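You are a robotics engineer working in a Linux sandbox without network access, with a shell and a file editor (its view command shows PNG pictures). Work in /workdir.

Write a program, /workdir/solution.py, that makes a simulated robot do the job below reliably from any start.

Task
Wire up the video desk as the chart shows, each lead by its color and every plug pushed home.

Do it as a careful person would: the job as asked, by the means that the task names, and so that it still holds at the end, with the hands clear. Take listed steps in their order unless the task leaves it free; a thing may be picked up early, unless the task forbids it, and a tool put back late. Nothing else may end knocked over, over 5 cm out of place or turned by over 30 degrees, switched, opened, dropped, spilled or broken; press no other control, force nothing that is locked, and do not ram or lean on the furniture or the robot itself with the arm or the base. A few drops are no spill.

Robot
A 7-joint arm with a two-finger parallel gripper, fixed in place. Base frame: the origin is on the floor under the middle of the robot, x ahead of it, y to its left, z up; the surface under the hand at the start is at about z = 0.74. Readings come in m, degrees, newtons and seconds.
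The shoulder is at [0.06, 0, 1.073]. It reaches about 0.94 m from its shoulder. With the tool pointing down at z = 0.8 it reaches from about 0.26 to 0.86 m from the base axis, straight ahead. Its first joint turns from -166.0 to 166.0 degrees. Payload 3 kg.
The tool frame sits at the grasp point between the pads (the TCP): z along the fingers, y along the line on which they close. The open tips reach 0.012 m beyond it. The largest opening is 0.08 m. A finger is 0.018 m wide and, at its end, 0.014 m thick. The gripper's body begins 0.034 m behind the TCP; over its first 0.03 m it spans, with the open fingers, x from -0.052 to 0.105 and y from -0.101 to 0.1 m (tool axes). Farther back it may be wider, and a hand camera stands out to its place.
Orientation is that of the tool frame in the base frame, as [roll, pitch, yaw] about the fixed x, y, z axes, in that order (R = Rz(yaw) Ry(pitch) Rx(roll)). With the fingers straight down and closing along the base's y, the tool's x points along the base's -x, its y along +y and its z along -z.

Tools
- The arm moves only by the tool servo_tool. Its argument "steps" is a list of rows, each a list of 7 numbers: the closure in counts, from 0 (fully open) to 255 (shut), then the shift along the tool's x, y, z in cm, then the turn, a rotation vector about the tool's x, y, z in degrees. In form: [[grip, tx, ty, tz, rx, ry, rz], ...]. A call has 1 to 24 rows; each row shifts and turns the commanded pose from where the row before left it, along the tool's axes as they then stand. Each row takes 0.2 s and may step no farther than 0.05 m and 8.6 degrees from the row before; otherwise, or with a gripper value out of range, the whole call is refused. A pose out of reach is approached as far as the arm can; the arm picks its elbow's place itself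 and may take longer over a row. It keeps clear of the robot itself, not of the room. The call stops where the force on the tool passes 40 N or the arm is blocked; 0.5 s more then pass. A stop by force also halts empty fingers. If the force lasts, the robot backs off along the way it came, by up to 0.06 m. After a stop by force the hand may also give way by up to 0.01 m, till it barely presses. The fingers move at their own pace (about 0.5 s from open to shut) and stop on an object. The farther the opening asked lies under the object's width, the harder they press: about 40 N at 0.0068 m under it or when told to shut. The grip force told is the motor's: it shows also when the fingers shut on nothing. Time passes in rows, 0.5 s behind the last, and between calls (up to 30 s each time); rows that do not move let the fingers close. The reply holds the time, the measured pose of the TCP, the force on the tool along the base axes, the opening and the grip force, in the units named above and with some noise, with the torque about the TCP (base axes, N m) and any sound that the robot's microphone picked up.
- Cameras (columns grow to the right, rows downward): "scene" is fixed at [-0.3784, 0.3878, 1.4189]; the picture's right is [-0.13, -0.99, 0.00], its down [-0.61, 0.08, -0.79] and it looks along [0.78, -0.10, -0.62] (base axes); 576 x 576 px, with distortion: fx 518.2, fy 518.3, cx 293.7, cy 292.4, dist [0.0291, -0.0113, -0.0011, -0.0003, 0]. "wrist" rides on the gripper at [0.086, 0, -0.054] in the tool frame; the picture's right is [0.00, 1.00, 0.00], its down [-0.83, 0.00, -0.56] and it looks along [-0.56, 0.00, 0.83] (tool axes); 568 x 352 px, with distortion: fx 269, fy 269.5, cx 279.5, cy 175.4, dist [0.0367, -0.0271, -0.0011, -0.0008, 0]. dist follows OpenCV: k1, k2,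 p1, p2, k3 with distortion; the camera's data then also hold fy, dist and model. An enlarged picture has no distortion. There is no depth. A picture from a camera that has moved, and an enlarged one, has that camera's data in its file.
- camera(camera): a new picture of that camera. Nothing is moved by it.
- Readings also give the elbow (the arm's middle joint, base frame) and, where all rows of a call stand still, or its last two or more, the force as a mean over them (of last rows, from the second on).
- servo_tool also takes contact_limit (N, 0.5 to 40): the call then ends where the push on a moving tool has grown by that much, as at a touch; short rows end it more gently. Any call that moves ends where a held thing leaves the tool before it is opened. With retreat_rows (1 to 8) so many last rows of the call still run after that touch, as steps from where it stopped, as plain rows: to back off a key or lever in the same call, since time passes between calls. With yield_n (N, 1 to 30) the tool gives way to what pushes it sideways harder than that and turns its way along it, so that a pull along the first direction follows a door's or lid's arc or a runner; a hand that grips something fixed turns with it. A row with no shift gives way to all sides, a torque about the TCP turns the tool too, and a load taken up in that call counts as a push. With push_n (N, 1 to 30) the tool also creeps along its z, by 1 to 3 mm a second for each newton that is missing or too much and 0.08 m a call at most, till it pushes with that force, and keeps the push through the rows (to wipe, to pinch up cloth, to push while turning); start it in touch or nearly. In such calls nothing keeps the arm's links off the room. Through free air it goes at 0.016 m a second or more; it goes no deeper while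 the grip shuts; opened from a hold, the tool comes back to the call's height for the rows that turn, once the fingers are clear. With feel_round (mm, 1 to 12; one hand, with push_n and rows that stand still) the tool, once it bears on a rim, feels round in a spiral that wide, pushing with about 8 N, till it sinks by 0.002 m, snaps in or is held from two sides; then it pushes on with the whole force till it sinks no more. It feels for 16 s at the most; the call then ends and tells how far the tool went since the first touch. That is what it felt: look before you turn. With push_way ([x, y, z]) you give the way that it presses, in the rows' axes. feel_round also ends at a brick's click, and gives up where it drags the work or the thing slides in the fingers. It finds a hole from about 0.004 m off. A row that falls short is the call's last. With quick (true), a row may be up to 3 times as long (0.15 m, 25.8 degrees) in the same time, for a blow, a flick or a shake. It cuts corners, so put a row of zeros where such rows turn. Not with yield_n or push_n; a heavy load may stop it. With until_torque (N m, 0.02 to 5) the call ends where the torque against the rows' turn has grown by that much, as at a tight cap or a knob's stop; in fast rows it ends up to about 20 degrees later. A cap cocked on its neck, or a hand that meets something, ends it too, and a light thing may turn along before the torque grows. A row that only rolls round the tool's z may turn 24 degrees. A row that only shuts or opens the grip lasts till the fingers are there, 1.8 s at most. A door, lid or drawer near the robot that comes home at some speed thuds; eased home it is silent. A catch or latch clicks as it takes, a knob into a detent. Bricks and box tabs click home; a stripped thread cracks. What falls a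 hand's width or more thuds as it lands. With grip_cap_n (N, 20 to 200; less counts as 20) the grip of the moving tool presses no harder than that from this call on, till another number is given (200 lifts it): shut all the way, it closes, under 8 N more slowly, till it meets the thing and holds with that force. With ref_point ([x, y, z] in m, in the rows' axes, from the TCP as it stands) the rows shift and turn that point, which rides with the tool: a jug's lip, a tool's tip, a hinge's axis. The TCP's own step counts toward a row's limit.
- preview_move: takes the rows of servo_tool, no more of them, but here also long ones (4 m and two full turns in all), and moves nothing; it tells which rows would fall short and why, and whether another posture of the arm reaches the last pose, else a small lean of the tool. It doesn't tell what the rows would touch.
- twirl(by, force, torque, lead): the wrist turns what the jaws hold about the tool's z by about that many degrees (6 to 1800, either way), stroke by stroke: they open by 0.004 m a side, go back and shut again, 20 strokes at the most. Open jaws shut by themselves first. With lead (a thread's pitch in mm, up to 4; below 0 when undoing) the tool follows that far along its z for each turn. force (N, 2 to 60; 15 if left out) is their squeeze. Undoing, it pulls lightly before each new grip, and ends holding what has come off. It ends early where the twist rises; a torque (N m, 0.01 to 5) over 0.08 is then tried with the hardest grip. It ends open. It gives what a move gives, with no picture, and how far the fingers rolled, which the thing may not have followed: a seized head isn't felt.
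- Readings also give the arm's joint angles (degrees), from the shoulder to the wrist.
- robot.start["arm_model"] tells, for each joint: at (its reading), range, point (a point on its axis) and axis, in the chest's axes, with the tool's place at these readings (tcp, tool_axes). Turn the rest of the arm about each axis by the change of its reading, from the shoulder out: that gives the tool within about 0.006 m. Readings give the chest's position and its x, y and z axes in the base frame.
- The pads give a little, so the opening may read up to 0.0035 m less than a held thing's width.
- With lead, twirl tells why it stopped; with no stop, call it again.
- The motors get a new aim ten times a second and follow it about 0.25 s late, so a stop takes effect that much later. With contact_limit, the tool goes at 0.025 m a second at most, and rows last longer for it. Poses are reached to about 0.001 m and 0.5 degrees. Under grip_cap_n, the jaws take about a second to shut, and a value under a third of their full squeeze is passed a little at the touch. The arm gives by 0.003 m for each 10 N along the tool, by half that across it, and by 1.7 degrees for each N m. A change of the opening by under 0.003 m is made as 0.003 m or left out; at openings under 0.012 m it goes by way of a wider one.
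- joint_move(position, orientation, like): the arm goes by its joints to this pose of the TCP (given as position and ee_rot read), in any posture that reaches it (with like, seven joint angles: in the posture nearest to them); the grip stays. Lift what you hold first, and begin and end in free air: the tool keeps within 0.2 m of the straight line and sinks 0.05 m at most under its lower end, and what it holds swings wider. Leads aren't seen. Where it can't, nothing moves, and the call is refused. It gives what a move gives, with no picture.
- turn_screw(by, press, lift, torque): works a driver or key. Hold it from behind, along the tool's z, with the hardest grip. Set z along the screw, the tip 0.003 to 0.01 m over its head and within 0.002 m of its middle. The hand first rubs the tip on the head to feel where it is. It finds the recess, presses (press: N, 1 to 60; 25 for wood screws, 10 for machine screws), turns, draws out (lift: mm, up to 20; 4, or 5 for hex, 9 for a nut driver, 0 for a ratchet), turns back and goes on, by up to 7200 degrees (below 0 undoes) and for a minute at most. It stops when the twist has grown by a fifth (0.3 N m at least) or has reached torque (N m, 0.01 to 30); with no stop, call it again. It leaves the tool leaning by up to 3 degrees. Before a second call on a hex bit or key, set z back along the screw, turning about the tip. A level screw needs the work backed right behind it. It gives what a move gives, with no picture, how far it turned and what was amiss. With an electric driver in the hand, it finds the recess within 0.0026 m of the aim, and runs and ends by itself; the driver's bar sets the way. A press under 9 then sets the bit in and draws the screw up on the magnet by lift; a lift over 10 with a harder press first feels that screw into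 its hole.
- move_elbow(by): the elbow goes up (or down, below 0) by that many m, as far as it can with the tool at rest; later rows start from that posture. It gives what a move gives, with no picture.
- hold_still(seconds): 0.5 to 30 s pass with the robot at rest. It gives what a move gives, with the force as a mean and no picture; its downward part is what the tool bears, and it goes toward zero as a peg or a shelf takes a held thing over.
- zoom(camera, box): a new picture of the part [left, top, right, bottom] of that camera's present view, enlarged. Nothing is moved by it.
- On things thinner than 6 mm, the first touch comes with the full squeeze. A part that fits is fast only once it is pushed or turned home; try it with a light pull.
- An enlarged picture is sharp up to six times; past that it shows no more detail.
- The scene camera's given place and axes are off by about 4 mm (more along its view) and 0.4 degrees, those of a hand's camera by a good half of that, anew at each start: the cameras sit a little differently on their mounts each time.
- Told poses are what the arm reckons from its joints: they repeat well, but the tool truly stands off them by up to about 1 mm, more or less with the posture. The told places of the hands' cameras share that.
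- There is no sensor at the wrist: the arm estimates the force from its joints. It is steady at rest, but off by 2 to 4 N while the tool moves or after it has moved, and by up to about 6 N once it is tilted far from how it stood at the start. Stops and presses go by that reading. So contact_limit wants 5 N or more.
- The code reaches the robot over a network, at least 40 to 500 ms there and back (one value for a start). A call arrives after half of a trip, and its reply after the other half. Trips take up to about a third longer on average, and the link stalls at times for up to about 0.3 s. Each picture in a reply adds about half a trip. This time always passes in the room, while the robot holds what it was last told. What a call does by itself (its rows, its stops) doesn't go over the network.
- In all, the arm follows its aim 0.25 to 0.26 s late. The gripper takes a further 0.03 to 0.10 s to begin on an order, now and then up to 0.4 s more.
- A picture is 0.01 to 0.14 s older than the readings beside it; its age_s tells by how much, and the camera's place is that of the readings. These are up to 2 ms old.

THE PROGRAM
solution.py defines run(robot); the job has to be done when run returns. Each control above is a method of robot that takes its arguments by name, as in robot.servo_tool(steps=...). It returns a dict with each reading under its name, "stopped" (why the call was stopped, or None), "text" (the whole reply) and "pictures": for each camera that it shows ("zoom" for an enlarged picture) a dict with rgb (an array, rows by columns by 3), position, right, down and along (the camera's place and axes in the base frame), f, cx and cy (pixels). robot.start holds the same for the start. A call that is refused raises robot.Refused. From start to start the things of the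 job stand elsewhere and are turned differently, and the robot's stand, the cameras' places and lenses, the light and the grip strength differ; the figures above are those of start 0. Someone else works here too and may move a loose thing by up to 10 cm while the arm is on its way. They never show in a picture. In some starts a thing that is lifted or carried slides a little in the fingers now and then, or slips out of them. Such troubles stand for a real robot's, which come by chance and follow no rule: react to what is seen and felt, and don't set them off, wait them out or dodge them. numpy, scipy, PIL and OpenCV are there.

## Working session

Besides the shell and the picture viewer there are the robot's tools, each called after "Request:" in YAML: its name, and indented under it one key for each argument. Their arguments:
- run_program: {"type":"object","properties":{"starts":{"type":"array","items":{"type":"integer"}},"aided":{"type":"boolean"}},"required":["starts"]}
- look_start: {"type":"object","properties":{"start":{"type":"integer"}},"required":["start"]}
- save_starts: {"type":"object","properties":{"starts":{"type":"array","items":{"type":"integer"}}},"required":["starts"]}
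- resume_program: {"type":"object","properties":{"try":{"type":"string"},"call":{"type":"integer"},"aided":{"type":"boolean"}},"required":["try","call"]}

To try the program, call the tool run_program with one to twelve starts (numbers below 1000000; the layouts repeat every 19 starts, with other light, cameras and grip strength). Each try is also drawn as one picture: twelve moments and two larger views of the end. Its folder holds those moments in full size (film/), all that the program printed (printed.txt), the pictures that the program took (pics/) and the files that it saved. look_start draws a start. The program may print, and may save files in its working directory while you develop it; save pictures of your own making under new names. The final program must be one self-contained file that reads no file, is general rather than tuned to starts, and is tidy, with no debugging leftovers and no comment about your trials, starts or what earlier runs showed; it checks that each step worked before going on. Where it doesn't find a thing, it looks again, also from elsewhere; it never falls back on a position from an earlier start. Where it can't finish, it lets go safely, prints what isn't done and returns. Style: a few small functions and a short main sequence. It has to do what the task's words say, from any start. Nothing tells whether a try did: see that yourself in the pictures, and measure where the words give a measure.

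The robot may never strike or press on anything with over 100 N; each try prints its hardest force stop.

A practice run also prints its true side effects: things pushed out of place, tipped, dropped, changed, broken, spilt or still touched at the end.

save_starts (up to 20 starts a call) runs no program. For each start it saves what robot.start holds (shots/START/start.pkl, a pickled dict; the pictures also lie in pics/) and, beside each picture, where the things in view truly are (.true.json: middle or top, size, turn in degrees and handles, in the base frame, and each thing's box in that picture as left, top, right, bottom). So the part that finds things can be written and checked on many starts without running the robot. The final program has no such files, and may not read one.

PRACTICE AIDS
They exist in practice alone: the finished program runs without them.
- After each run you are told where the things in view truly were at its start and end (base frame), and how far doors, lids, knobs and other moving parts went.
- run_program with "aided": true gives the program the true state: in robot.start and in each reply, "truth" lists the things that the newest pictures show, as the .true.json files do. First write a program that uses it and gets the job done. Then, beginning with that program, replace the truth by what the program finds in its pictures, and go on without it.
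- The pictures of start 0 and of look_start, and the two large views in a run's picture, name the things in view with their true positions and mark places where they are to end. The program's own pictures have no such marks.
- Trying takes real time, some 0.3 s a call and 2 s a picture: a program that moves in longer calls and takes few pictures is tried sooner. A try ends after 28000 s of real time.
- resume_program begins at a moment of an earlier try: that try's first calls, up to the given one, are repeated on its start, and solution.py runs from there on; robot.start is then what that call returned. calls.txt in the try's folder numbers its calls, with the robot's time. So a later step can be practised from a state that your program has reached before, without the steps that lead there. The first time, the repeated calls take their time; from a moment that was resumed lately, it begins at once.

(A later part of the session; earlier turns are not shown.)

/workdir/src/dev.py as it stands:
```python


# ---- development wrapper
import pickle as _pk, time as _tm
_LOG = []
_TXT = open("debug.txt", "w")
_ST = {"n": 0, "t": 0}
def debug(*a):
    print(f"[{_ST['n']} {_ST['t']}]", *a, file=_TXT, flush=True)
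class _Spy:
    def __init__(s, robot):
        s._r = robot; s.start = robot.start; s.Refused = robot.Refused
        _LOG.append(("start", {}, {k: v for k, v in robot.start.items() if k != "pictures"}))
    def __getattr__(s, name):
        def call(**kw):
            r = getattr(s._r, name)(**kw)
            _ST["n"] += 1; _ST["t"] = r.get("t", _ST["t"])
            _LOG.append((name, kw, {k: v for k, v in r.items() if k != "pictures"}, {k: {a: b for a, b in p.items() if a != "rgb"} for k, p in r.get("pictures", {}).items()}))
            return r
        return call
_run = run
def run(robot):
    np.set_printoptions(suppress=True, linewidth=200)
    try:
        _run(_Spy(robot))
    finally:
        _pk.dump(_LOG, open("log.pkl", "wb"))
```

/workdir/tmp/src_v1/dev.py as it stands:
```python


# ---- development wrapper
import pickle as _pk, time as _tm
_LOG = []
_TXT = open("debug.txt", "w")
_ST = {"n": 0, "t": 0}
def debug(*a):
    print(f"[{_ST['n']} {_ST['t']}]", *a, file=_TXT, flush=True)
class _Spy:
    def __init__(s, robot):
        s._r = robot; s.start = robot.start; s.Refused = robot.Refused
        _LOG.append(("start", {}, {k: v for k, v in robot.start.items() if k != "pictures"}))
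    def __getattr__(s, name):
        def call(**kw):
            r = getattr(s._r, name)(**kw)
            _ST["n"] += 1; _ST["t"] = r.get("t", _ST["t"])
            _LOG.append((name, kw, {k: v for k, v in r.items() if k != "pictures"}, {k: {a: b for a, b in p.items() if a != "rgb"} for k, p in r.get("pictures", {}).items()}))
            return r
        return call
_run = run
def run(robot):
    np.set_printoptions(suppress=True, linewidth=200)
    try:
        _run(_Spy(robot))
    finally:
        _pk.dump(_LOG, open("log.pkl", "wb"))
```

View /workdir/tmp/a.png

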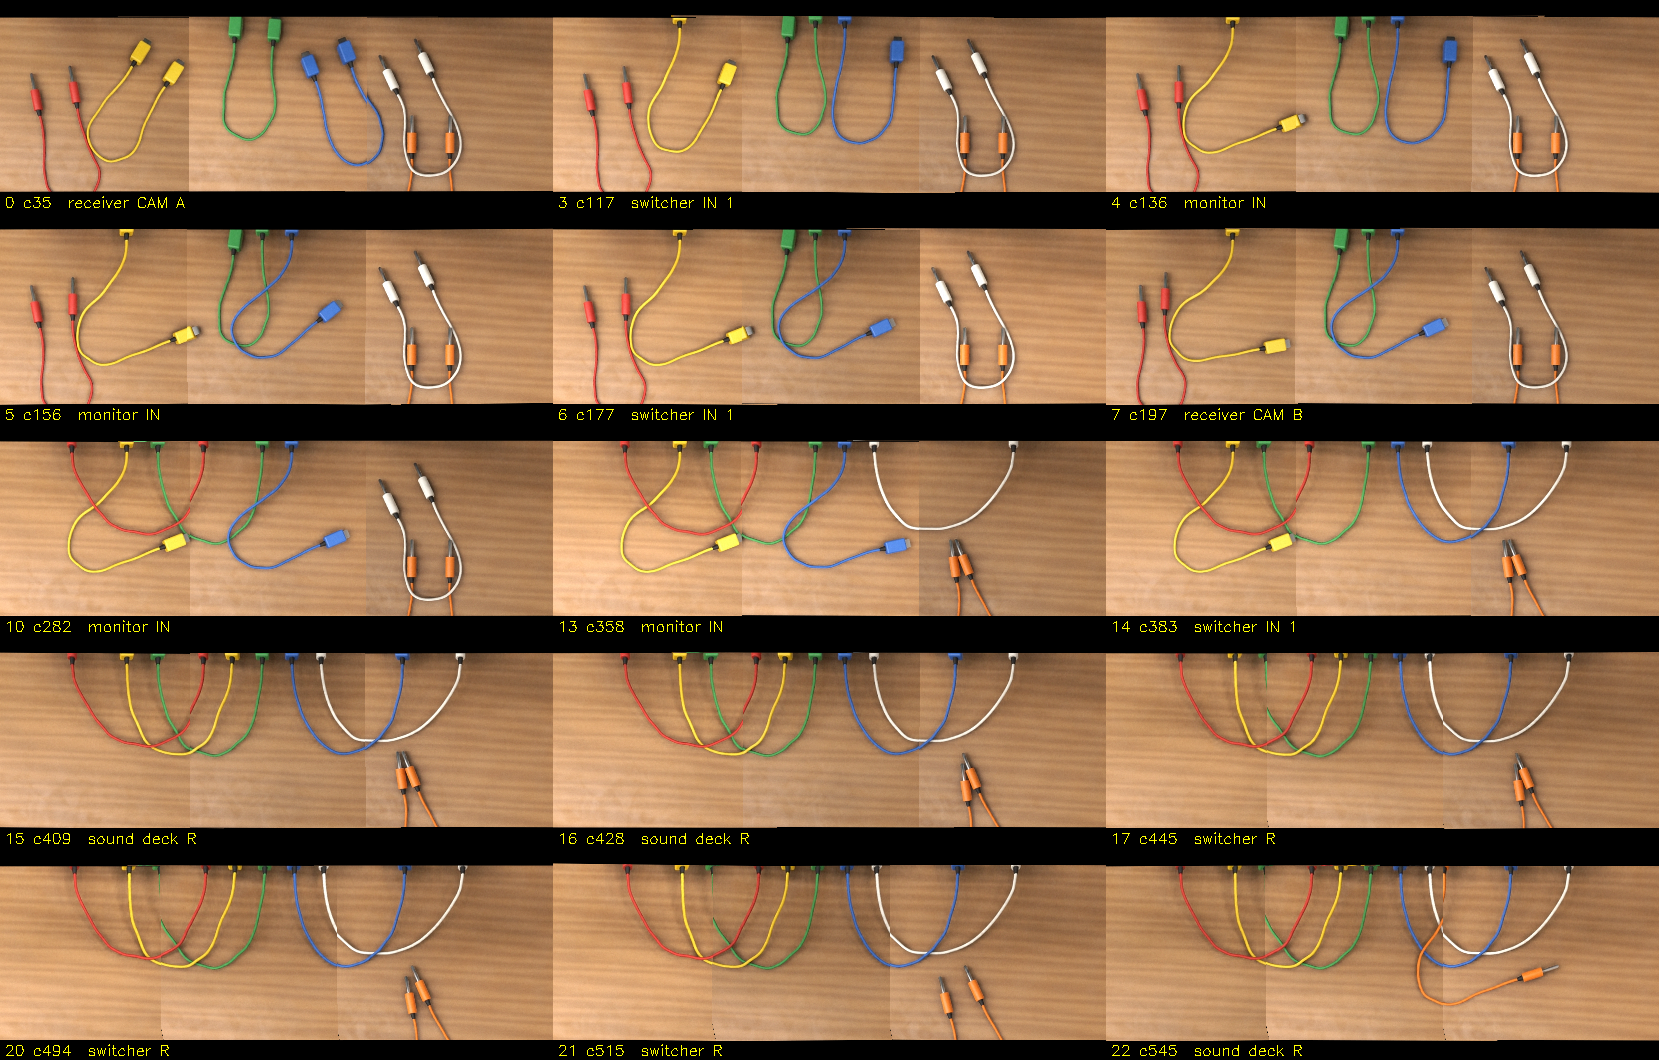

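View /workdir/tmp/b.png

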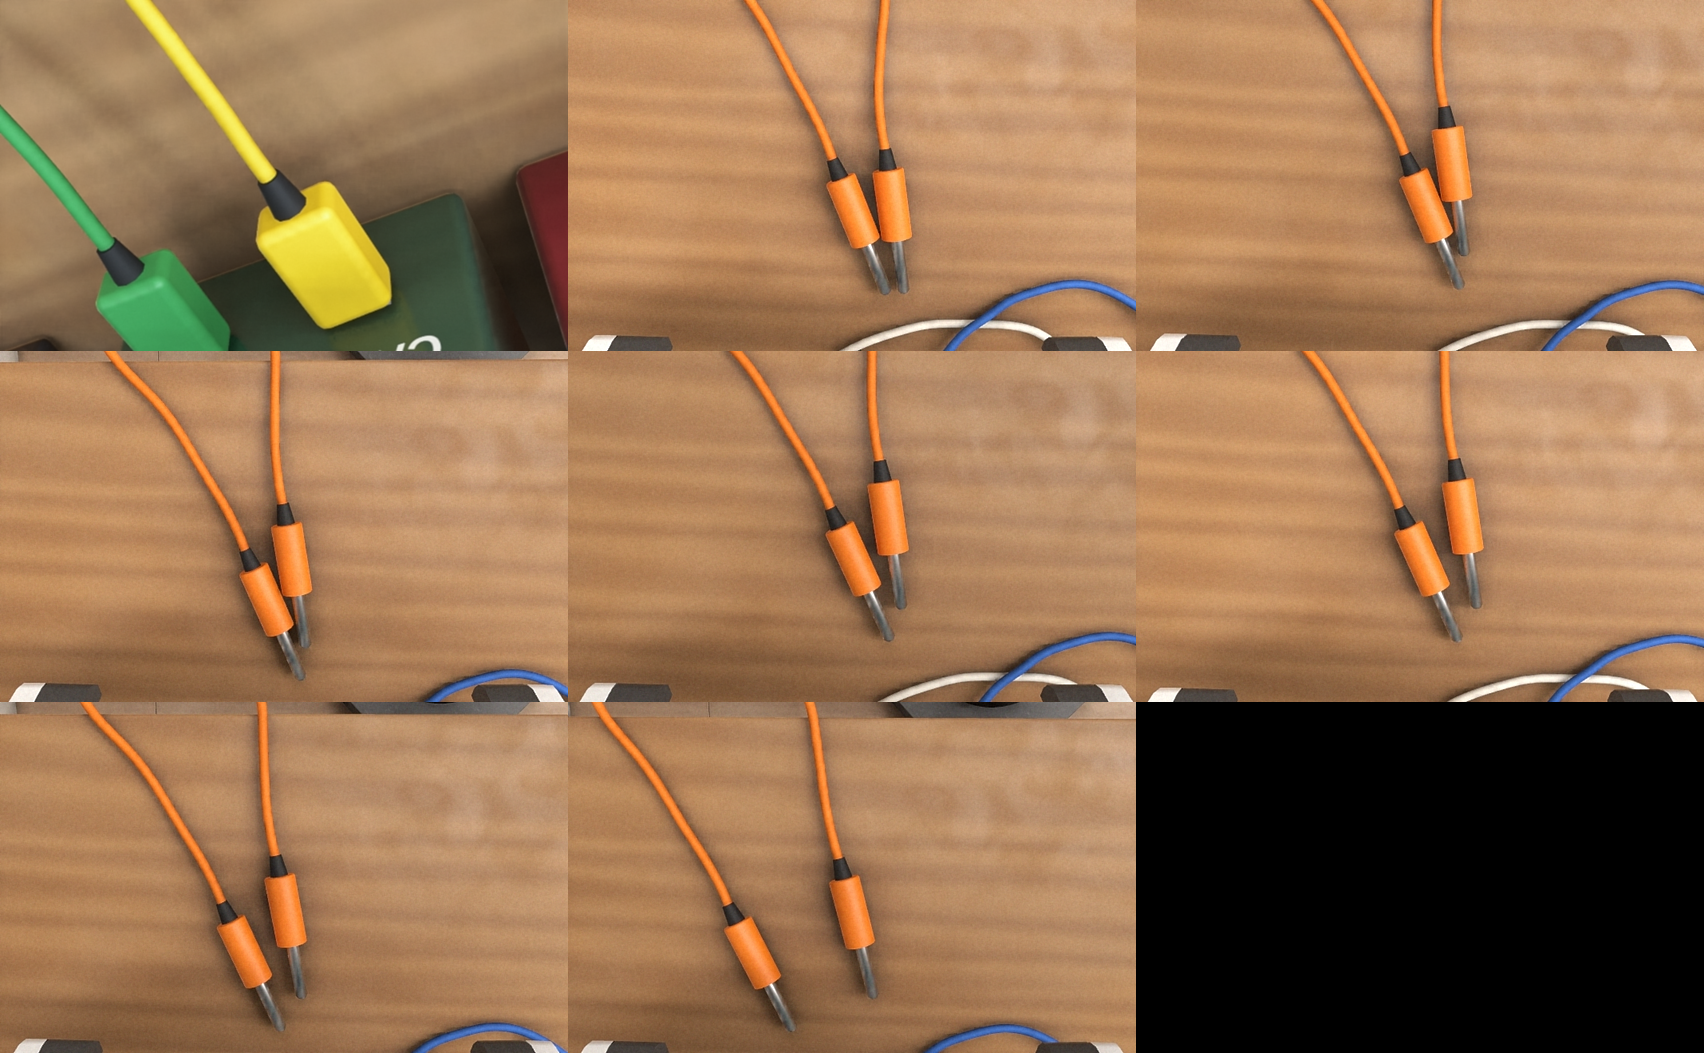

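```bash
cd /workdir && ls && wc -l src/* && cat build.sh && cat src/a_base.py
```

```text
build.sh
cam.py
devtools.py
lib.py
mkres.py
mont.py
pics
plan_off.py
runs
shots
solution.py
src
start0
summ.py
tmp
  232 src/a_base.py
  138 src/b_row.py
  288 src/c_plugs.py
  193 src/d_plan.py
   27 src/dev.py
  218 src/e_work.py
 1096 total
#!/bin/bash
cd /workdir; cat src/[a-z]_*.py src/dev.py > solution.py; python3 -c "import ast;ast.parse(open('solution.py').read())"
"""Wires up the video desk: finds the row of devices, then plugs in both ends of each lead.

Lengths are in metres and angles in degrees. Places are in the desk frame: its origin is on the
table under the middle of the switcher's front, x runs into the devices, y to the left, z up.
A plug's frame is in the middle of its body, with x towards its tip.
"""
from collections import Counter, namedtuple
from itertools import islice, product, takewhile

import cv2
import numpy as np
from scipy.optimize import least_squares
from scipy.spatial.transform import Rotation

Kind = namedtuple("Kind", "name width height nose")
JACK = Kind("jack", 0.0147, 0.0147, 0.030)
VIDEO = Kind("video", 0.021, 0.015, 0.009)
BODY, BOOT, CORD = 0.035, 0.009, 0.36  # lengths of a plug's body, of the black sleeve behind it, of a cord

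Socket = namedtuple("Socket", "name y kind colour")
CHART = [
    Socket("mic preamp OUT", 0.345, JACK, "red"), Socket("switcher MIC", 0.115, JACK, "red"),
    Socket("receiver CAM A", 0.259, VIDEO, "yellow"), Socket("switcher IN 1", 0.069, VIDEO, "yellow"),
    Socket("receiver CAM B", 0.211, VIDEO, "green"), Socket("switcher IN 2", 0.023, VIDEO, "green"),
    Socket("switcher OUT", -0.023, VIDEO, "blue"), Socket("monitor IN", -0.220, VIDEO, "blue"),
    Socket("switcher L", -0.069, JACK, "white"), Socket("sound deck L", -0.311, JACK, "white"),
    Socket("switcher R", -0.115, JACK, "orange"), Socket("sound deck R", -0.359, JACK, "orange"),
]
MATES = {a: b for a in CHART for b in CHART if a != b and a.colour == b.colour}
SOCKET_Z = 0.036
LYING_Z = 0.0075  # height of the axis of a plug on the table

Device = namedtuple("Device", "paint y width depth height")
DEVICES = [
    Device("maroon", 0.345, 0.08, 0.09, 0.070), Device("green", 0.235, 0.11, 0.09, 0.070),
    Device("black", 0.0, 0.30, 0.12, 0.075), Device("grey", -0.220, 0.09, 0.09, 0.070),
    Device("navy", -0.335, 0.11, 0.09, 0.070),
]
TABLE_Z = 0.74
CAMERA_POSE = np.array([[0, -0.827, -0.562, 0.086], [1, 0, 0, 0],  # the wrist camera in the tool frame
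                        [0, -0.562, 0.827, -0.054], [0, 0, 0, 1]])


class Trouble(Exception):
    """A step did not work out."""


# ---------------------------------------------------------------- geometry

def frame(place=(0, 0, 0), yaw=0.0, pitch=0.0, roll=0.0):
    pose = np.eye(4)
    pose[:3, :3] = Rotation.from_euler("xyz", [roll, pitch, yaw], degrees=True).as_matrix()
    pose[:3, 3] = place
    return pose


def nudge(step):
    """The frame for a shift (first three numbers) and a rotation vector (last three)."""
    pose = frame(step[:3])
    pose[:3, :3] = Rotation.from_rotvec(step[3:], degrees=True).as_matrix()
    return pose


def apply(pose, points):
    return np.asarray(points, float) @ pose[:3, :3].T + pose[:3, 3]


def inv(pose):
    return np.linalg.inv(pose)


def angles(pose):
    """Roll, pitch and yaw of a frame."""
    return Rotation.from_matrix(pose[:3, :3]).as_euler("xyz", degrees=True)


def box_corners(xs, ys, zs):
    return np.array(list(product(xs, ys, zs)), float)


def hand_at(place, yaw=0.0, tilt=0.0):
    """The tool pointing down, its camera looking along yaw, its fingers tilted that way."""
    return frame(place, yaw, 180 - tilt)


def raised(hand, z):
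    return frame([0, 0, z - hand[2, 3]]) @ hand


def hand_looking_at(target, distance, yaw=0.0, tilt=0.0):
    return hand_at(target, yaw, tilt) @ frame(-apply(CAMERA_POSE, [0, 0, distance]))


class View:
    """A picture and the pose of its camera."""

    def __init__(self, picture, joints=None):
        self.told = frame(picture["position"])
        self.told[:3, :3] = Rotation.from_matrix(
            np.column_stack([picture[axis] for axis in ("right", "down", "along")])).as_matrix()
        self.pose, self.joints = self.told, joints
        self.rgb = np.ascontiguousarray(picture["rgb"])
        self.focal = np.array([picture["f"], picture.get("fy", picture["f"])])
        self.centre = np.array([picture["cx"], picture["cy"]])
        self.radial = picture.get("dist", (0.0, 0.0))[:2]
        self.fingers = []  # convex solids that hide a part of the picture

    def project(self, points):
        seen = apply(inv(self.pose), points)
        flat = seen[..., :2] / np.maximum(seen[..., 2:], 1e-4)
        r2 = np.minimum((flat ** 2).sum(-1, keepdims=True), 2.0)
        return flat * (1 + self.radial[0] * r2 + self.radial[1] * r2 ** 2) * self.focal + self.centre

    def scale(self, point):
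        """Pixels per metre at that point."""
        return self.focal[0] / apply(inv(self.pose), point)[2]

    def sample(self, points, image=None):
        """Values of the picture, or of an image of its size, at a grid of points in space."""
        pixels = self.project(points).astype(np.float32)
        return cv2.remap(self.rgb if image is None else image, pixels, None, cv2.INTER_LINEAR)


# ---------------------------------------------------------------- the arm

class Arm:
    """The robot, moved and read in the desk frame."""

    def __init__(self, robot):
        self.robot, self.reading, self.model = robot, robot.start, robot.start["arm_model"]
        self.chest = frame(robot.start["chest position"])
        self.desk = frame([0, 0, TABLE_Z])  # in the base frame
        self.mount = np.eye(4)  # how the wrist camera sits off its told pose
        self.offsets = np.zeros(7)  # how the joints stand off their readings
        self.closure = 0.0
        self.heard = Counter()

    def warp(self, joints):
        """Takes what the arm reckons at these joint readings, in the base frame, to the desk frame."""
        told = true = self.chest
        for turn, offset, point, axis in zip(np.subtract(joints, self.model["at"]), self.offsets,
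                                             np.array(self.model["point"]), np.array(self.model["axis"])):
            told, true = (chain @ nudge([*point, *axis * angle]) @ nudge([*-point, 0, 0, 0])
                          for chain, angle in ((told, turn), (true, turn + offset)))
        return inv(self.desk) @ true @ inv(told)

    @property
    def pose(self):
        return self.warp(self.reading["joint angles"]) @ frame(self.reading["position"], *self.reading["ee_rot"][::-1])

    def place(self, view):
        """Sets the pose of a wrist view's camera."""
        view.pose = self.warp(view.joints) @ view.told @ self.mount
        return view

    def reaches(self, hand):
        """Whether the pose is well within the arm's length and the wrist's turn."""
        pose = self.desk @ hand
        wrist = apply(pose, [0, 0, -0.207]) - apply(self.chest, self.model["point"][1])
        along = wrist @ pose[:3, 2]
        across = np.linalg.norm(wrist - along * pose[:3, 2])
        turn = angles(frame(yaw=np.degrees(np.arctan2(wrist[1], wrist[0]))).T @ pose @ hand_at([0, 0, 0]))[2]
        return np.hypot(across - 0.088, along) < 0.705 and -105 < turn < 150

    def listen(self, reply):
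        """Counts the sounds that a reply tells of, and hands it on."""
        for line in reply["text"].splitlines():
            if line.startswith("heard"):
                self.heard.update(sound for sound in ("snap", "pop") if sound in line)
        return reply

    def rows(self, steps, **limits):
        """Runs tool steps; tells whether they all ran."""
        for first in range(0, len(steps), 24):
            rows = [[self.closure, *map(float, step)] for step in steps[first:first + 24]]
            self.reading = self.listen(self.robot.servo_tool(steps=rows, **limits))
            if self.reading["stopped"]:
                return False
        return True

    def line(self, goal, stride=0.035, **limits):
        """Goes straight to the pose; tells whether nothing stopped it."""
        now = self.pose
        shift = goal[:3, 3] - now[:3, 3]
        turn = Rotation.from_matrix(now[:3, :3].T @ goal[:3, :3]).as_rotvec(degrees=True)
        count = int(max(np.linalg.norm(shift) / stride, np.linalg.norm(turn) / 7)) + 1
        steps = [[*(100 * shift / count) @ (now @ nudge([0, 0, 0, *turn * i / count]))[:3, :3], *turn / count]
                 for i in range(count)]
        return self.rows(steps + [np.zeros(6)], **limits)

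    def go(self, goal, within=0.004, **options):
        """Goes to the pose through free air, correcting till it is that near."""
        for _ in range(3):
            if not self.line(goal, **options):
                raise Trouble("the arm was stopped: " + self.reading["stopped"])
            miss = np.linalg.norm(self.pose[:3, 3] - goal[:3, 3])
            if miss < within:
                return
        if miss > 0.004:
            raise Trouble("the arm does not get there")

    def straighten(self):
        """Brings the elbow back up from wherever it has drifted."""
        self.reading = self.listen(self.robot.move_elbow(by=0.2))

    def open(self, width):
        self.closure = 255 * (1 - width / 0.08)
        self.rows([np.zeros(6)])

    def look(self, points=None):
        """A wrist picture, enlarged to the given points if there are any."""
        if points is None:
            picture = self.listen(self.robot.camera(camera="wrist"))["pictures"]["wrist"]
        else:
            whole = View(self.robot.start["pictures"]["wrist"])
            whole.pose = self.pose @ CAMERA_POSE
            pixels, size = whole.project(points), np.array(whole.rgb.shape[1::-1])
            span = size * np.clip(np.max(np.ptp(pixels, axis=0) / size), 1 / 6, 1)
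            corner = np.clip((pixels.min(0) + pixels.max(0) - span) / 2, 0, size - span)
            box = [int(edge) for edge in (*corner, *(corner + span))]
            picture = self.listen(self.robot.zoom(camera="wrist", box=box))["pictures"]["zoom"]
        view, gap = self.place(View(picture, self.reading["joint angles"])), self.reading["opening"] / 2
        view.fingers = [apply(self.pose, box_corners((-0.011, 0.011), (side * (gap - 0.002), side * (gap + 0.03)),
                                                     (-0.03, 0.015))) for side in (-1, 1)]
        return view

    def look_from_scene(self):
        view = View(self.robot.camera(camera="scene")["pictures"]["scene"])
        view.pose = inv(self.desk) @ view.told
        return view
```

```bash
cd /workdir && cat src/b_row.py src/c_plugs.py
```

```text
# ---------------------------------------------------------------- finding the devices

def paints(rgb):
    """Masks of the devices' paints and of the wooden table."""
    level = np.log(cv2.GaussianBlur(rgb, (0, 0), 1).astype(np.float32) + 8)
    red, blue = level[..., 0] - level[..., 1], level[..., 2] - level[..., 1]
    light = np.exp(level.max(-1))
    plain = (abs(red) < 0.3) & (abs(blue) < 0.25)
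    return {"maroon": (red > 0.65) & (blue > -0.1), "green": (red < -0.1) & (blue < -0.1),
            "navy": (blue > 0.25) & (red < 0.05), "black": plain & (light < 80),
            "grey": plain & (light > 40) & (light < 150),
            "wood": (red > 0.15) & (red < 0.65) & (blue < -0.2) & (light > 55)}


def row_marks():
    """Points on and beside the devices, by the paint that shows there."""
    marks = {"wood": [(0.01, side * 0.405, 0) for side in (-1, 1)]}
    for device in DEVICES:
        ys = device.y + np.linspace(-1, 1, 3) * (device.width / 2 - 0.008)
        marks[device.paint] = [(x, y, z) for y in ys for x, z in (
            (0, 0.008), (0.005, device.height), (device.depth - 0.03, device.height))]
        marks["wood"] += [(-0.01, y, 0) for y in ys]
    return marks


def row_likeness(views, poses):
    """For each pose (x, y, yaw) of the row, the share of its marks that the views bear out."""
    cos, sin = np.cos(np.radians(poses[:, 2:])), np.sin(np.radians(poses[:, 2:]))
    score = np.zeros(len(poses))
    for view in views:
        masks = paints(view.rgb)
        for paint, points in row_marks().items():
            x, y, z = np.array(points).T
            mask = cv2.GaussianBlur(masks[paint].astype(np.float32), (0, 0), 1.5)
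            spots = np.stack([poses[:, :1] + cos * x - sin * y, poses[:, 1:2] + sin * x + cos * y,
                              z + 0 * cos], -1)
            seen = [view.sample(part, mask) for part in np.array_split(spots, len(spots) // 30000 + 1)]
            score += np.vstack(seen).mean(1) * (0.1 if paint in ("black", "grey") else 0.2)
    return score / len(views)


def fit_row(views, poses):
    """The likeliest pose of the row near any of the given ones, and its likeness."""
    around = np.array(list(product((-1, 0, 1), repeat=3))) * [0.01, 0.01, 1.5]
    for scale in (1, 1, 0.5, 0.5, 0.25, 0.25):
        best = poses[np.argsort(-row_likeness(views, poses))[:30]]
        poses = np.unique((best[:, None] + scale * around).reshape(-1, 3), axis=0)
    score = row_likeness(views, poses)
    x, y, yaw = poses[score.argmax()]
    return frame([x, y, 0], yaw), score.max()


def find_row(arm):
    """Sets the desk frame to about a centimetre, from the scene picture and then from the front."""
    reach, bearing, skew = np.array(list(product(
        np.arange(0.45, 0.95, 0.025), np.arange(-150, 150, 2.0), np.arange(-40, 41, 4.0)))).T
    anywhere = np.column_stack([reach * np.cos(np.radians(bearing)), reach * np.sin(np.radians(bearing)),
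                                bearing + skew])
    nearby = np.array(list(product(np.arange(-0.12, 0.13, 0.015), np.arange(-0.12, 0.13, 0.015),
                                   np.arange(-15, 16, 2.5))))
    for swing in (0, 35, -70, 70):
        arm.desk = frame([0, 0, TABLE_Z])
        if swing:
            arm.go(frame(yaw=swing) @ arm.pose)
        arm.desk = arm.desk @ fit_row([arm.look_from_scene()], anywhere)[0]
        arm.go(hand_at([-0.25, 0, 0.30], tilt=5))
        pose, likeness = fit_row([arm.look()], nearby)
        if likeness > 0.6:
            arm.desk = arm.desk @ pose
            return
    raise Trouble("the devices were not found")


FACE_STEP = 0.00025  # size of a pixel in a straightened picture of the devices' fronts


def rim_pattern(kind):
    """The bright rim round a socket's mouth, as in a straightened picture."""
    y, z = np.meshgrid(np.arange(-42, 43) * FACE_STEP, np.arange(-26, 27) * FACE_STEP)
    off = np.hypot(y, z) - 0.0041 if kind is JACK else np.maximum(abs(y) - 0.00795, abs(z) - 0.00315)
    return np.exp(-(off / 0.0006) ** 2).astype(np.float32)


def find_rim(view, socket, slack):
    """Where the socket's mouth shows on the devices' front plane, if it does."""
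    pattern = rim_pattern(socket.kind)
    rows, columns = (np.arange(-(n // 2) - int(slack / FACE_STEP), n // 2 + int(slack / FACE_STEP) + 1)
                     for n in pattern.shape)
    y, z = np.meshgrid(socket.y + columns * FACE_STEP, SOCKET_Z + rows * FACE_STEP)
    face = view.sample(np.dstack([0 * y, y, z])).min(-1).astype(np.float32)
    lines = cv2.morphologyEx(face, cv2.MORPH_TOPHAT, np.ones((9, 9)))
    _, likeness, _, (column, row) = cv2.minMaxLoc(cv2.matchTemplate(lines, pattern, cv2.TM_CCOEFF_NORMED))
    spot = row + pattern.shape[0] // 2, column + pattern.shape[1] // 2
    return np.array([0, y[spot], z[spot]]) if likeness > 0.6 else None


def calibrate(arm, views, slack):
    """Corrects the desk frame, the camera's mount and the joints' zeros so that the sockets show where they belong.

    Gives the sockets that then do.
    """
    sights = [(view, socket, find_rim(view, socket, slack)) for view in views for socket in CHART]
    sights = [(view, socket, view.project(spot)) for view, socket, spot in sights if spot is not None]
    if len(sights) < len(CHART):
        return set()
    start = frame([*arm.desk[:2, 3], TABLE_Z], angles(arm.desk)[2])

    def misses(q):
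        arm.desk, arm.mount, arm.offsets = start @ frame(q[:3], q[3]), nudge(q[4:10]), q[10:]
        for view in views:
            arm.place(view)
        return np.array([(view.project([0, socket.y, SOCKET_Z]) - pixel) / view.scale([0, socket.y, SOCKET_Z])
                         for view, socket, pixel in sights])

    spread, q = np.array([0.05, 0.05, 0.0003, 10] + [0.003] * 3 + [0.25] * 3 + [0.15] * 7), np.zeros(17)
    for within in (0.01, 0.001):
        q = least_squares(lambda q: np.append(np.arctan(misses(q) / within) * within / 0.0002, q / spread),
                          q, x_scale=spread, max_nfev=20).x
    miss = np.hypot(*misses(q).T)
    debug("calib", len(sights), np.round(q * ([1000] * 3 + [1] + [1000] * 3 + [1] * 10), 2), np.round(np.percentile(miss * 1000, [50, 90, 100]), 2))
    return {socket for (_, socket, _), off in zip(sights, miss) if off < 0.001}


def survey(arm):
    """Finds the row, then measures its sockets from several sides."""
    for _ in range(3):
        find_row(arm)
        views = []
        for y, side in ((0.28, 1), (0.07, -1), (-0.08, 1), (-0.29, -1)):
            for distance, yaw, tilt in ((0.25, 28 * side, 0), (0.19, 0, 12), (0.22, -28 * side, 25)):
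                arm.go(hand_looking_at([0, y, SOCKET_Z], distance, yaw, tilt))
                views.append(arm.look([[0, y + way * 0.11, SOCKET_Z] for way in (-1, 1)]))
        calibrate(arm, views, 0.018)
        if len(calibrate(arm, views, 0.004)) >= len(CHART) - 1:
            return
    raise Trouble("the sockets were not found")


# ---------------------------------------------------------------- finding the plugs

# For each colour, the range of its hue and the strength from which it counts, seen from the wood's tint.
HUES = {"red": (-8, 38, 0.35), "orange": (-77, -28, 0.22), "yellow": (-125, -79, 0.27),
        "green": (-185, -145, 0.40), "blue": (108, 152, 0.62)}
WHITE = -0.245 + 0.27j
KINDS = {socket.colour: socket.kind for socket in CHART}
MAP_STEP = 0.001  # size of a pixel in a map of the table


def ramp(value, low, high):
    return np.clip((value - low) / (high - low), 0, 1)


def tints(rgb):
    """Each pixel's red and blue over its green, on a log scale, as a complex number."""
    level = np.log(cv2.GaussianBlur(rgb, (0, 0), 0.8).astype(np.float32) + 10)
    return level[..., 0] - level[..., 1] + 1j * (level[..., 2] - level[..., 1])


class Palette:
    """Tells the colours apart, by their difference from the table's under the present light."""

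    def __init__(self, view):
        table = view.sample(table_grid((-0.25, -0.03), (-0.25, 0.25)))
        tint = tints(table)[table.min(-1) > 0]
        self.wood = np.median(tint.real) + 1j * np.median(tint.imag)

    def mask(self, rgb, colour):
        """How surely each pixel is of that colour, "black", or "other" than the table."""
        tint, light = tints(rgb) - self.wood, rgb.mean(-1) / np.median(rgb.mean(-1))
        if colour == "other":
            sure = ramp(abs(tint), 0.14, 0.22)
        elif colour == "black":
            sure = ramp(light, 0.75, 0.5) * ramp(abs(tint - WHITE), 0.3, 0.2)
        elif colour == "white":
            sure = ramp(light, 0.75, 1.05) * ramp(abs(tint - WHITE), 0.27, 0.15)
        else:
            low, high, strength = HUES[colour]
            off = abs(np.angle(tint * np.exp(-0.5j * np.radians(low + high)), deg=True)) - (high - low) / 2
            sure = ramp(abs(tint), 0.7 * strength, 1.3 * strength) * ramp(off, 3, -3)
        return sure.astype(np.float32)


def table_grid(xs, ys):
    x, y = np.meshgrid(np.arange(*xs, MAP_STEP), np.arange(*ys, MAP_STEP))
    return np.dstack([x, y, LYING_Z + 0 * x])


def body_shape(kind):
    """Points that span a plug's body."""
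    if kind is JACK:
        rings = ((-BODY / 2, 0.0063), (0.0004 - BODY / 2, 0.0071), (0.0012 - BODY / 2, 0.0074), (BODY / 2, 0.0073))
        return np.array([(x, radius * np.cos(turn), radius * np.sin(turn))
                         for x, radius in rings for turn in np.linspace(0, 2 * np.pi, 24, endpoint=False)])
    ways = np.array([way for way in product((-2, -1, 0, 1, 2), repeat=3) if max(map(abs, way)) == 2], float)
    corners = np.array(list(product((-1, 1), repeat=3))) * (np.array([BODY, kind.width, kind.height]) / 2 - 0.0023)
    ways *= 0.0023 / np.linalg.norm(ways, axis=1, keepdims=True)
    return np.vstack([corner + ways[(ways * corner >= 0).all(1)] for corner in corners])


PIN = np.array([(BODY / 2 + x, radius * np.cos(turn), radius * np.sin(turn))
                for x, radius in ((0, 0.0031), (0.0275, 0.0031), (0.03, 0.0015))
                for turn in np.linspace(0, 2 * np.pi, 16, endpoint=False)])
BLADE = box_corners((BODY / 2, BODY / 2 + VIDEO.nose), (-0.007, 0.007), (-0.0025, 0.0025))
TAIL = box_corners((-BODY / 2, -BODY / 2 - BOOT - 0.004), (-0.004, 0.004), (-0.004, 0.004))


def seated(socket):
    """The frame of a plug that is home in the socket."""
    return frame([-BODY / 2, socket.y, SOCKET_Z])


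def covered(view, solids):
    """The pixels that lie within any of these convex solids."""
    image = np.zeros(view.rgb.shape[:2], np.uint8)
    for points in solids:
        cv2.fillConvexPoly(image, cv2.convexHull(np.clip(view.project(points), -9999, 9999).astype(np.int32)), 1)
    return image


def blurred(layer, width):
    return cv2.GaussianBlur(layer, (0, 0), width / MAP_STEP)


class Map:
    """The table as seen from above: a layer for each colour, taken from the nearest view."""

    def __init__(self, views, palette, done):
        self.grid = table_grid((-0.34, 0), (-0.52, 0.52))
        self.eyes = [view.pose[:3, 3] for view in views]
        solids = [box_corners((-0.002, 0.1), (d.y - d.width / 2 - 0.002, d.y + d.width / 2 + 0.002), (0, d.height))
                  for d in DEVICES]
        solids += [apply(seated(socket), 1.2 * body_shape(socket.kind)) for socket in done]
        nearest = np.full(self.grid.shape[:2], np.inf)
        self.layers = {name: np.zeros(nearest.shape, np.float32) for name in (*KINDS, "black", "other")}
        for view in views:
            distance = np.linalg.norm(self.grid - view.pose[:3, 3], axis=-1) / view.focal[0]
            better = (view.sample(self.grid, 1 - covered(view, solids + view.fingers)) > 0) & (distance < nearest)
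            nearest[better] = distance[better]
            for name, layer in self.layers.items():
                layer[better] = view.sample(self.grid, palette.mask(view.rgb, name))[better]

    def pixels(self, points):
        return ((np.asarray(points)[..., :2] - self.grid[0, 0, :2]) / MAP_STEP).astype(np.float32)

    def at(self, layer, points):
        pixels = self.pixels(points)
        return cv2.remap(layer, pixels.reshape(1, -1, 2), None, cv2.INTER_LINEAR).reshape(pixels.shape[:-1])

    def shadow(self, solid, margin):
        """The pixels that a convex solid hides, with a margin round them."""
        eye = min(self.eyes, key=lambda eye: np.linalg.norm(eye - solid[0]))
        hull = cv2.convexHull(self.pixels(eye + (solid - eye) * (eye[2] - LYING_Z) / (eye[2] - solid[:, 2:])))
        image = cv2.fillConvexPoly(np.zeros(self.grid.shape[:2], np.uint8), hull.round().astype(np.int32), 1)
        return cv2.dilate(image, np.ones((3, 3)), iterations=round(margin / MAP_STEP)) > 0

    def foreign(self, colours):
        """A layer of the things that have one of these colours."""
        return cv2.morphologyEx(np.max([self.layers[name] for name in colours], axis=0), cv2.MORPH_OPEN, np.ones((3, 3)))

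    def trace(self, plug, colour):
        """Frames every 5 mm along the first stretch of the plug's cord, each facing the plug."""
        own, poses = blurred(self.layers[colour], 0.0015), [plug @ frame([-BODY / 2 - BOOT, 0, 0])]
        onward = [(-0.004 * step, 0, 0) for step in (1, 2, 3, 4)]
        while len(poses) < 33:
            ways = [poses[-1] @ frame(yaw=turn) for turn in range(-32, 33, 4)]
            seen = [self.at(own, apply(way, onward)).mean() - 0.01 * abs(i - 8) for i, way in enumerate(ways)]
            if max(seen) < 0.1:
                break
            poses.append(ways[np.argmax(seen)] @ frame([-0.005, 0, 0]))
        return poses

    def litter(self, plug, cord, colour):
        """A layer of everything but this plug and the traced stretch of its cord."""
        kind = KINDS[colour]
        line = cv2.polylines(np.zeros(self.grid.shape[:2], np.uint8),
                             [self.pixels([pose[:3, 3] for pose in [plug, *cord]]).round().astype(np.int32)], False, 1, 11)
        itself = self.shadow(apply(plug, body_shape(kind)), 0.003) | (line > 0)
        nose = self.shadow(apply(plug, PIN if kind is JACK else BLADE), 0.003)
        others = self.foreign(set(KINDS) - {colour}) * (1 - self.layers[colour])
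        return np.where(itself, others, np.where(nose, self.foreign(HUES), self.layers["other"]))

    def plugs(self, colour):
        """Frames of the loose plugs of that colour, the clearest first."""
        kind, bulk, found = KINDS[colour], blurred(self.layers[colour], 0.006), []
        crossed = self.foreign(set(KINDS) - {colour})
        for _ in range(5):
            spot = np.unravel_index(bulk.argmax(), bulk.shape)
            if bulk[spot] < 0.33:
                break
            poses = np.array([frame(self.grid[spot], yaw) @ frame([dx, dy, 0]) for yaw in range(0, 360, 8)
                              for dx in np.arange(-0.012, 0.013, 0.003) for dy in (-0.003, 0, 0.003)])
            filled, score = self.plug_likeness(poses, colour, crossed)
            opposed = poses[:, :3, 0] @ poses[score.argmax(), :3, 0] < 0
            likeness, best = max((score[i] + 0.02 * min(len(self.trace(poses[i], colour)), 16), i)
                                 for i in (score.argmax(), (score - 9 * ~opposed).argmax()))
            if filled[best] > 0.6:
                found.append((likeness, poses[best]))
            bulk[self.shadow(apply(poses[best], body_shape(kind)), 0.006)] = 0
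            bulk[spot] = 0
        return [pose for _, pose in sorted(found, key=lambda item: -item[0])]

    def plug_likeness(self, poses, colour, crossed):
        """For each pose, how well the colour fills a body there, and how like a plug the place is in all."""
        kind, half, own, black = KINDS[colour], BODY / 2, self.layers[colour], self.layers["black"]

        def share(layer, xs, ys):
            patch = np.array(list(product(np.linspace(*xs, 7), np.linspace(*ys, 4))))
            spots = patch @ poses[:, :2, :2].transpose(0, 2, 1) + poses[:, None, :2, 3]
            return np.concatenate([self.at(layer, part).mean(1) for part in np.array_split(spots, 4)])

        side = kind.width / 2
        filled = share(np.maximum(own, 0.6 * crossed), (0.002 - half, half - 0.002), (0.002 - side, side - 0.002))
        beside = sum(share(own, (-half, half), (way * (side + 0.002), way * (side + 0.006))) for way in (-1, 1))
        sleeve = share(black, (-half - 0.008, -half - 0.002), (-0.0015, 0.0015))
        cord = share(own, (-half - 0.020, -half - 0.011), (-0.002, 0.002))
        ahead = share(own, (half + 0.003, half + 0.018), (-0.002, 0.002))
        nose = share(black, (half + 0.002, half + kind.nose), (-0.002, 0.002) if kind is JACK else (-0.006, 0.006))
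        return filled, filled - 0.5 * beside + 0.2 * sleeve + 0.3 * cord - 0.3 * ahead + 0.1 * nose

    def loose(self, done):
        """The frames of the loose plugs, by the sockets that they are to go in."""
        loose = {}
        for colour in KINDS:
            sockets = [socket for socket in CHART if socket.colour == colour and socket not in done]
            plugs = sorted(self.plugs(colour)[:len(sockets)] if sockets else [], key=lambda plug: -plug[1, 3])
            if len(plugs) < len(sockets):
                sockets = [min(sockets, key=lambda socket: abs(socket.y - plug[1, 3])) for plug in plugs]
            loose.update(zip(sockets, plugs))
        return loose


def outline(view, pose, shape, others, spacing=0.0012):
    """Points along the shape's outline in the view, but for those over the other shapes; and the outward ways."""
    pixels = view.project(apply(pose, shape))
    hull = cv2.convexHull(pixels.astype(np.float32), returnPoints=False)[:, 0]
    hull = np.append(hull, hull[0])
    sides = np.diff(pixels[hull], axis=0)
    lengths = np.linalg.norm(sides, axis=1) + 1e-9
    ends = np.cumsum(lengths)
    along = np.arange(0, ends[-1], spacing * view.scale(pose[:3, 3]))
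    side = np.searchsorted(ends, along)
    rest = ((ends[side] - along) / lengths[side])[:, None]
    points = rest * shape[hull[side]] + (1 - rest) * shape[hull[side + 1]]
    free = view.sample(apply(pose, points)[None], covered(view, [apply(pose, other) for other in others]))[0] == 0
    return points[free], ((sides / lengths[:, None])[side, ::-1] * [1, -1])[free]


def find_edges(view, mask, spots, ways, reach):
    """Looks across an outline for the end of the mask; gives the pixels found and how clear each is."""
    scale = view.scale(spots[0])
    depth = max(3, int(2 * 0.0006 * scale))
    offsets = np.arange(-int(2 * reach * scale) - depth, int(2 * reach * scale) + depth + 1) / 2
    across = (view.project(spots)[:, None] + offsets[:, None] * ways[:, None]).astype(np.float32)
    kernel = np.sign(np.arange(depth, -depth - 1, -1, dtype=np.float32))[None] / depth
    drop = cv2.filter2D(cv2.remap(mask, across, None, cv2.INTER_LINEAR), -1, kernel)
    shades = cv2.remap(cv2.GaussianBlur(view.rgb, (0, 0), 1).astype(np.float32), across, None, cv2.INTER_LINEAR)
    change = np.linalg.norm(cv2.filter2D(np.sqrt(shades), -1, kernel), axis=-1)
    near = cv2.dilate(drop, np.ones((1, depth + 1)))
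    best = (np.maximum(near, 0) * change)[:, depth:-depth].argmax(1) + depth
    rows = np.arange(len(best))
    return across[rows, best], ramp(near[rows, best], 0.15, 0.5)


def fit_outline(view, mask, outline_at, guess, spread):
    """The frame near the guess whose outline lies on the mask's edges; its outline points, and which of them do."""
    step, spread, scale = np.zeros(6), np.array(spread), view.scale(guess[:3, 3])
    for reach in (0.006, 0.004, 0.003, 0.002, 0.0012):
        points, ways = outline_at(guess @ nudge(step))
        found, clear = find_edges(view, mask, apply(guess @ nudge(step), points), ways, reach)

        def misses(step):
            return ((view.project(apply(guess @ nudge(step), points)) - found) * ways).sum(1) / scale

        step = least_squares(lambda step: np.append(clear * np.arctan(misses(step) / (reach / 4)), step / spread),
                             step, x_scale=spread, max_nfev=15).x
    return guess @ nudge(step), points, clear * (abs(misses(step)) < 0.0005)


def fit_lying(view, palette, colour, guess):
    """The frame of a plug on the table."""
    body = body_shape(KINDS[colour])
    pose = fit_outline(view, palette.mask(view.rgb, colour), lambda pose: outline(view, pose, body, [TAIL]),
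                       guess, [0.005, 0.005, 0.0002, 0.3, 0.3, 10])[0]
    return frame([*pose[:2, 3], LYING_Z], angles(pose)[2])


def fit_seated(view, palette, socket):
    """How far the plug in the socket stands out of home, going by its sleeve; None if no plug shows there."""
    gaps, own = np.arange(-0.003, socket.kind.nose + 0.003, 0.0005), palette.mask(view.rgb, socket.colour)

    def share(mask, start, end, z):
        patch = apply(seated(socket), list(product(np.linspace(start, end, 12) - BODY / 2, (-0.001, 0.001), [z])))
        return view.sample(patch - gaps[:, None, None] * [1, 0, 0], mask).mean(1)

    sleeve = share(palette.mask(view.rgb, "black") * (1 - own), -BOOT, 0, 0.003)
    body = np.minimum(share(own, 0.0005, 0.006, 0.004), share(own, 0.002, 0.016, 0.007))
    best = (sleeve + body).argmax()
    debug("  seat", socket.name, round(gaps[best] * 1000, 1), round(sleeve[best], 2), round(body[best], 2))
    return gaps[best] if min(sleeve[best], body[best]) > 0.5 else None


def fit_held(view, palette, colour, guess):
    """The frame of the plug between the fingers, from the outline of its two ends; None if these don't show."""
    kind, body = KINDS[colour], body_shape(KINDS[colour])
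    mask = np.maximum(palette.mask(view.rgb, colour), palette.mask(view.rgb, "other") * (1 - covered(view, view.fingers)))

    def ends(pose):
        parts = [outline(view, pose, body, [TAIL, PIN * [1, 1.3, 1]] if kind is JACK else [TAIL], 0.0006)]
        parts += [outline(view, pose, PIN, [1.1 * body], 0.0006)] if kind is JACK else []
        points, ways = map(np.vstack, zip(*parts))
        keep = (points[:, 0] < 0.003 - BODY / 2) | (points[:, 0] > BODY / 2 - 0.003) & (abs(points[:, 1]) < kind.width / 2 - 0.0025)
        return points[keep], ways[keep]

    fits = []
    for pitch, back in product((0, -7, 7), (0, -0.005, 0.005)):
        pose, points, good = fit_outline(view, mask, ends, guess @ frame([back, 0, 0], pitch=pitch),
                                         [0.004, 0.001, 0.003, 0.3, 8, 0.3])
        front = points[:, 0] > 0
        fits.append((min(good[front].sum() / max(front.sum(), 8), good[~front].mean()), pose))
        if fits[-1][0] > 0.8:
            break
    share, pose = max(fits, key=lambda fit: fit[0])
    debug("  share", round(share, 2), len(fits))
    return pose if share > 0.55 else None
```

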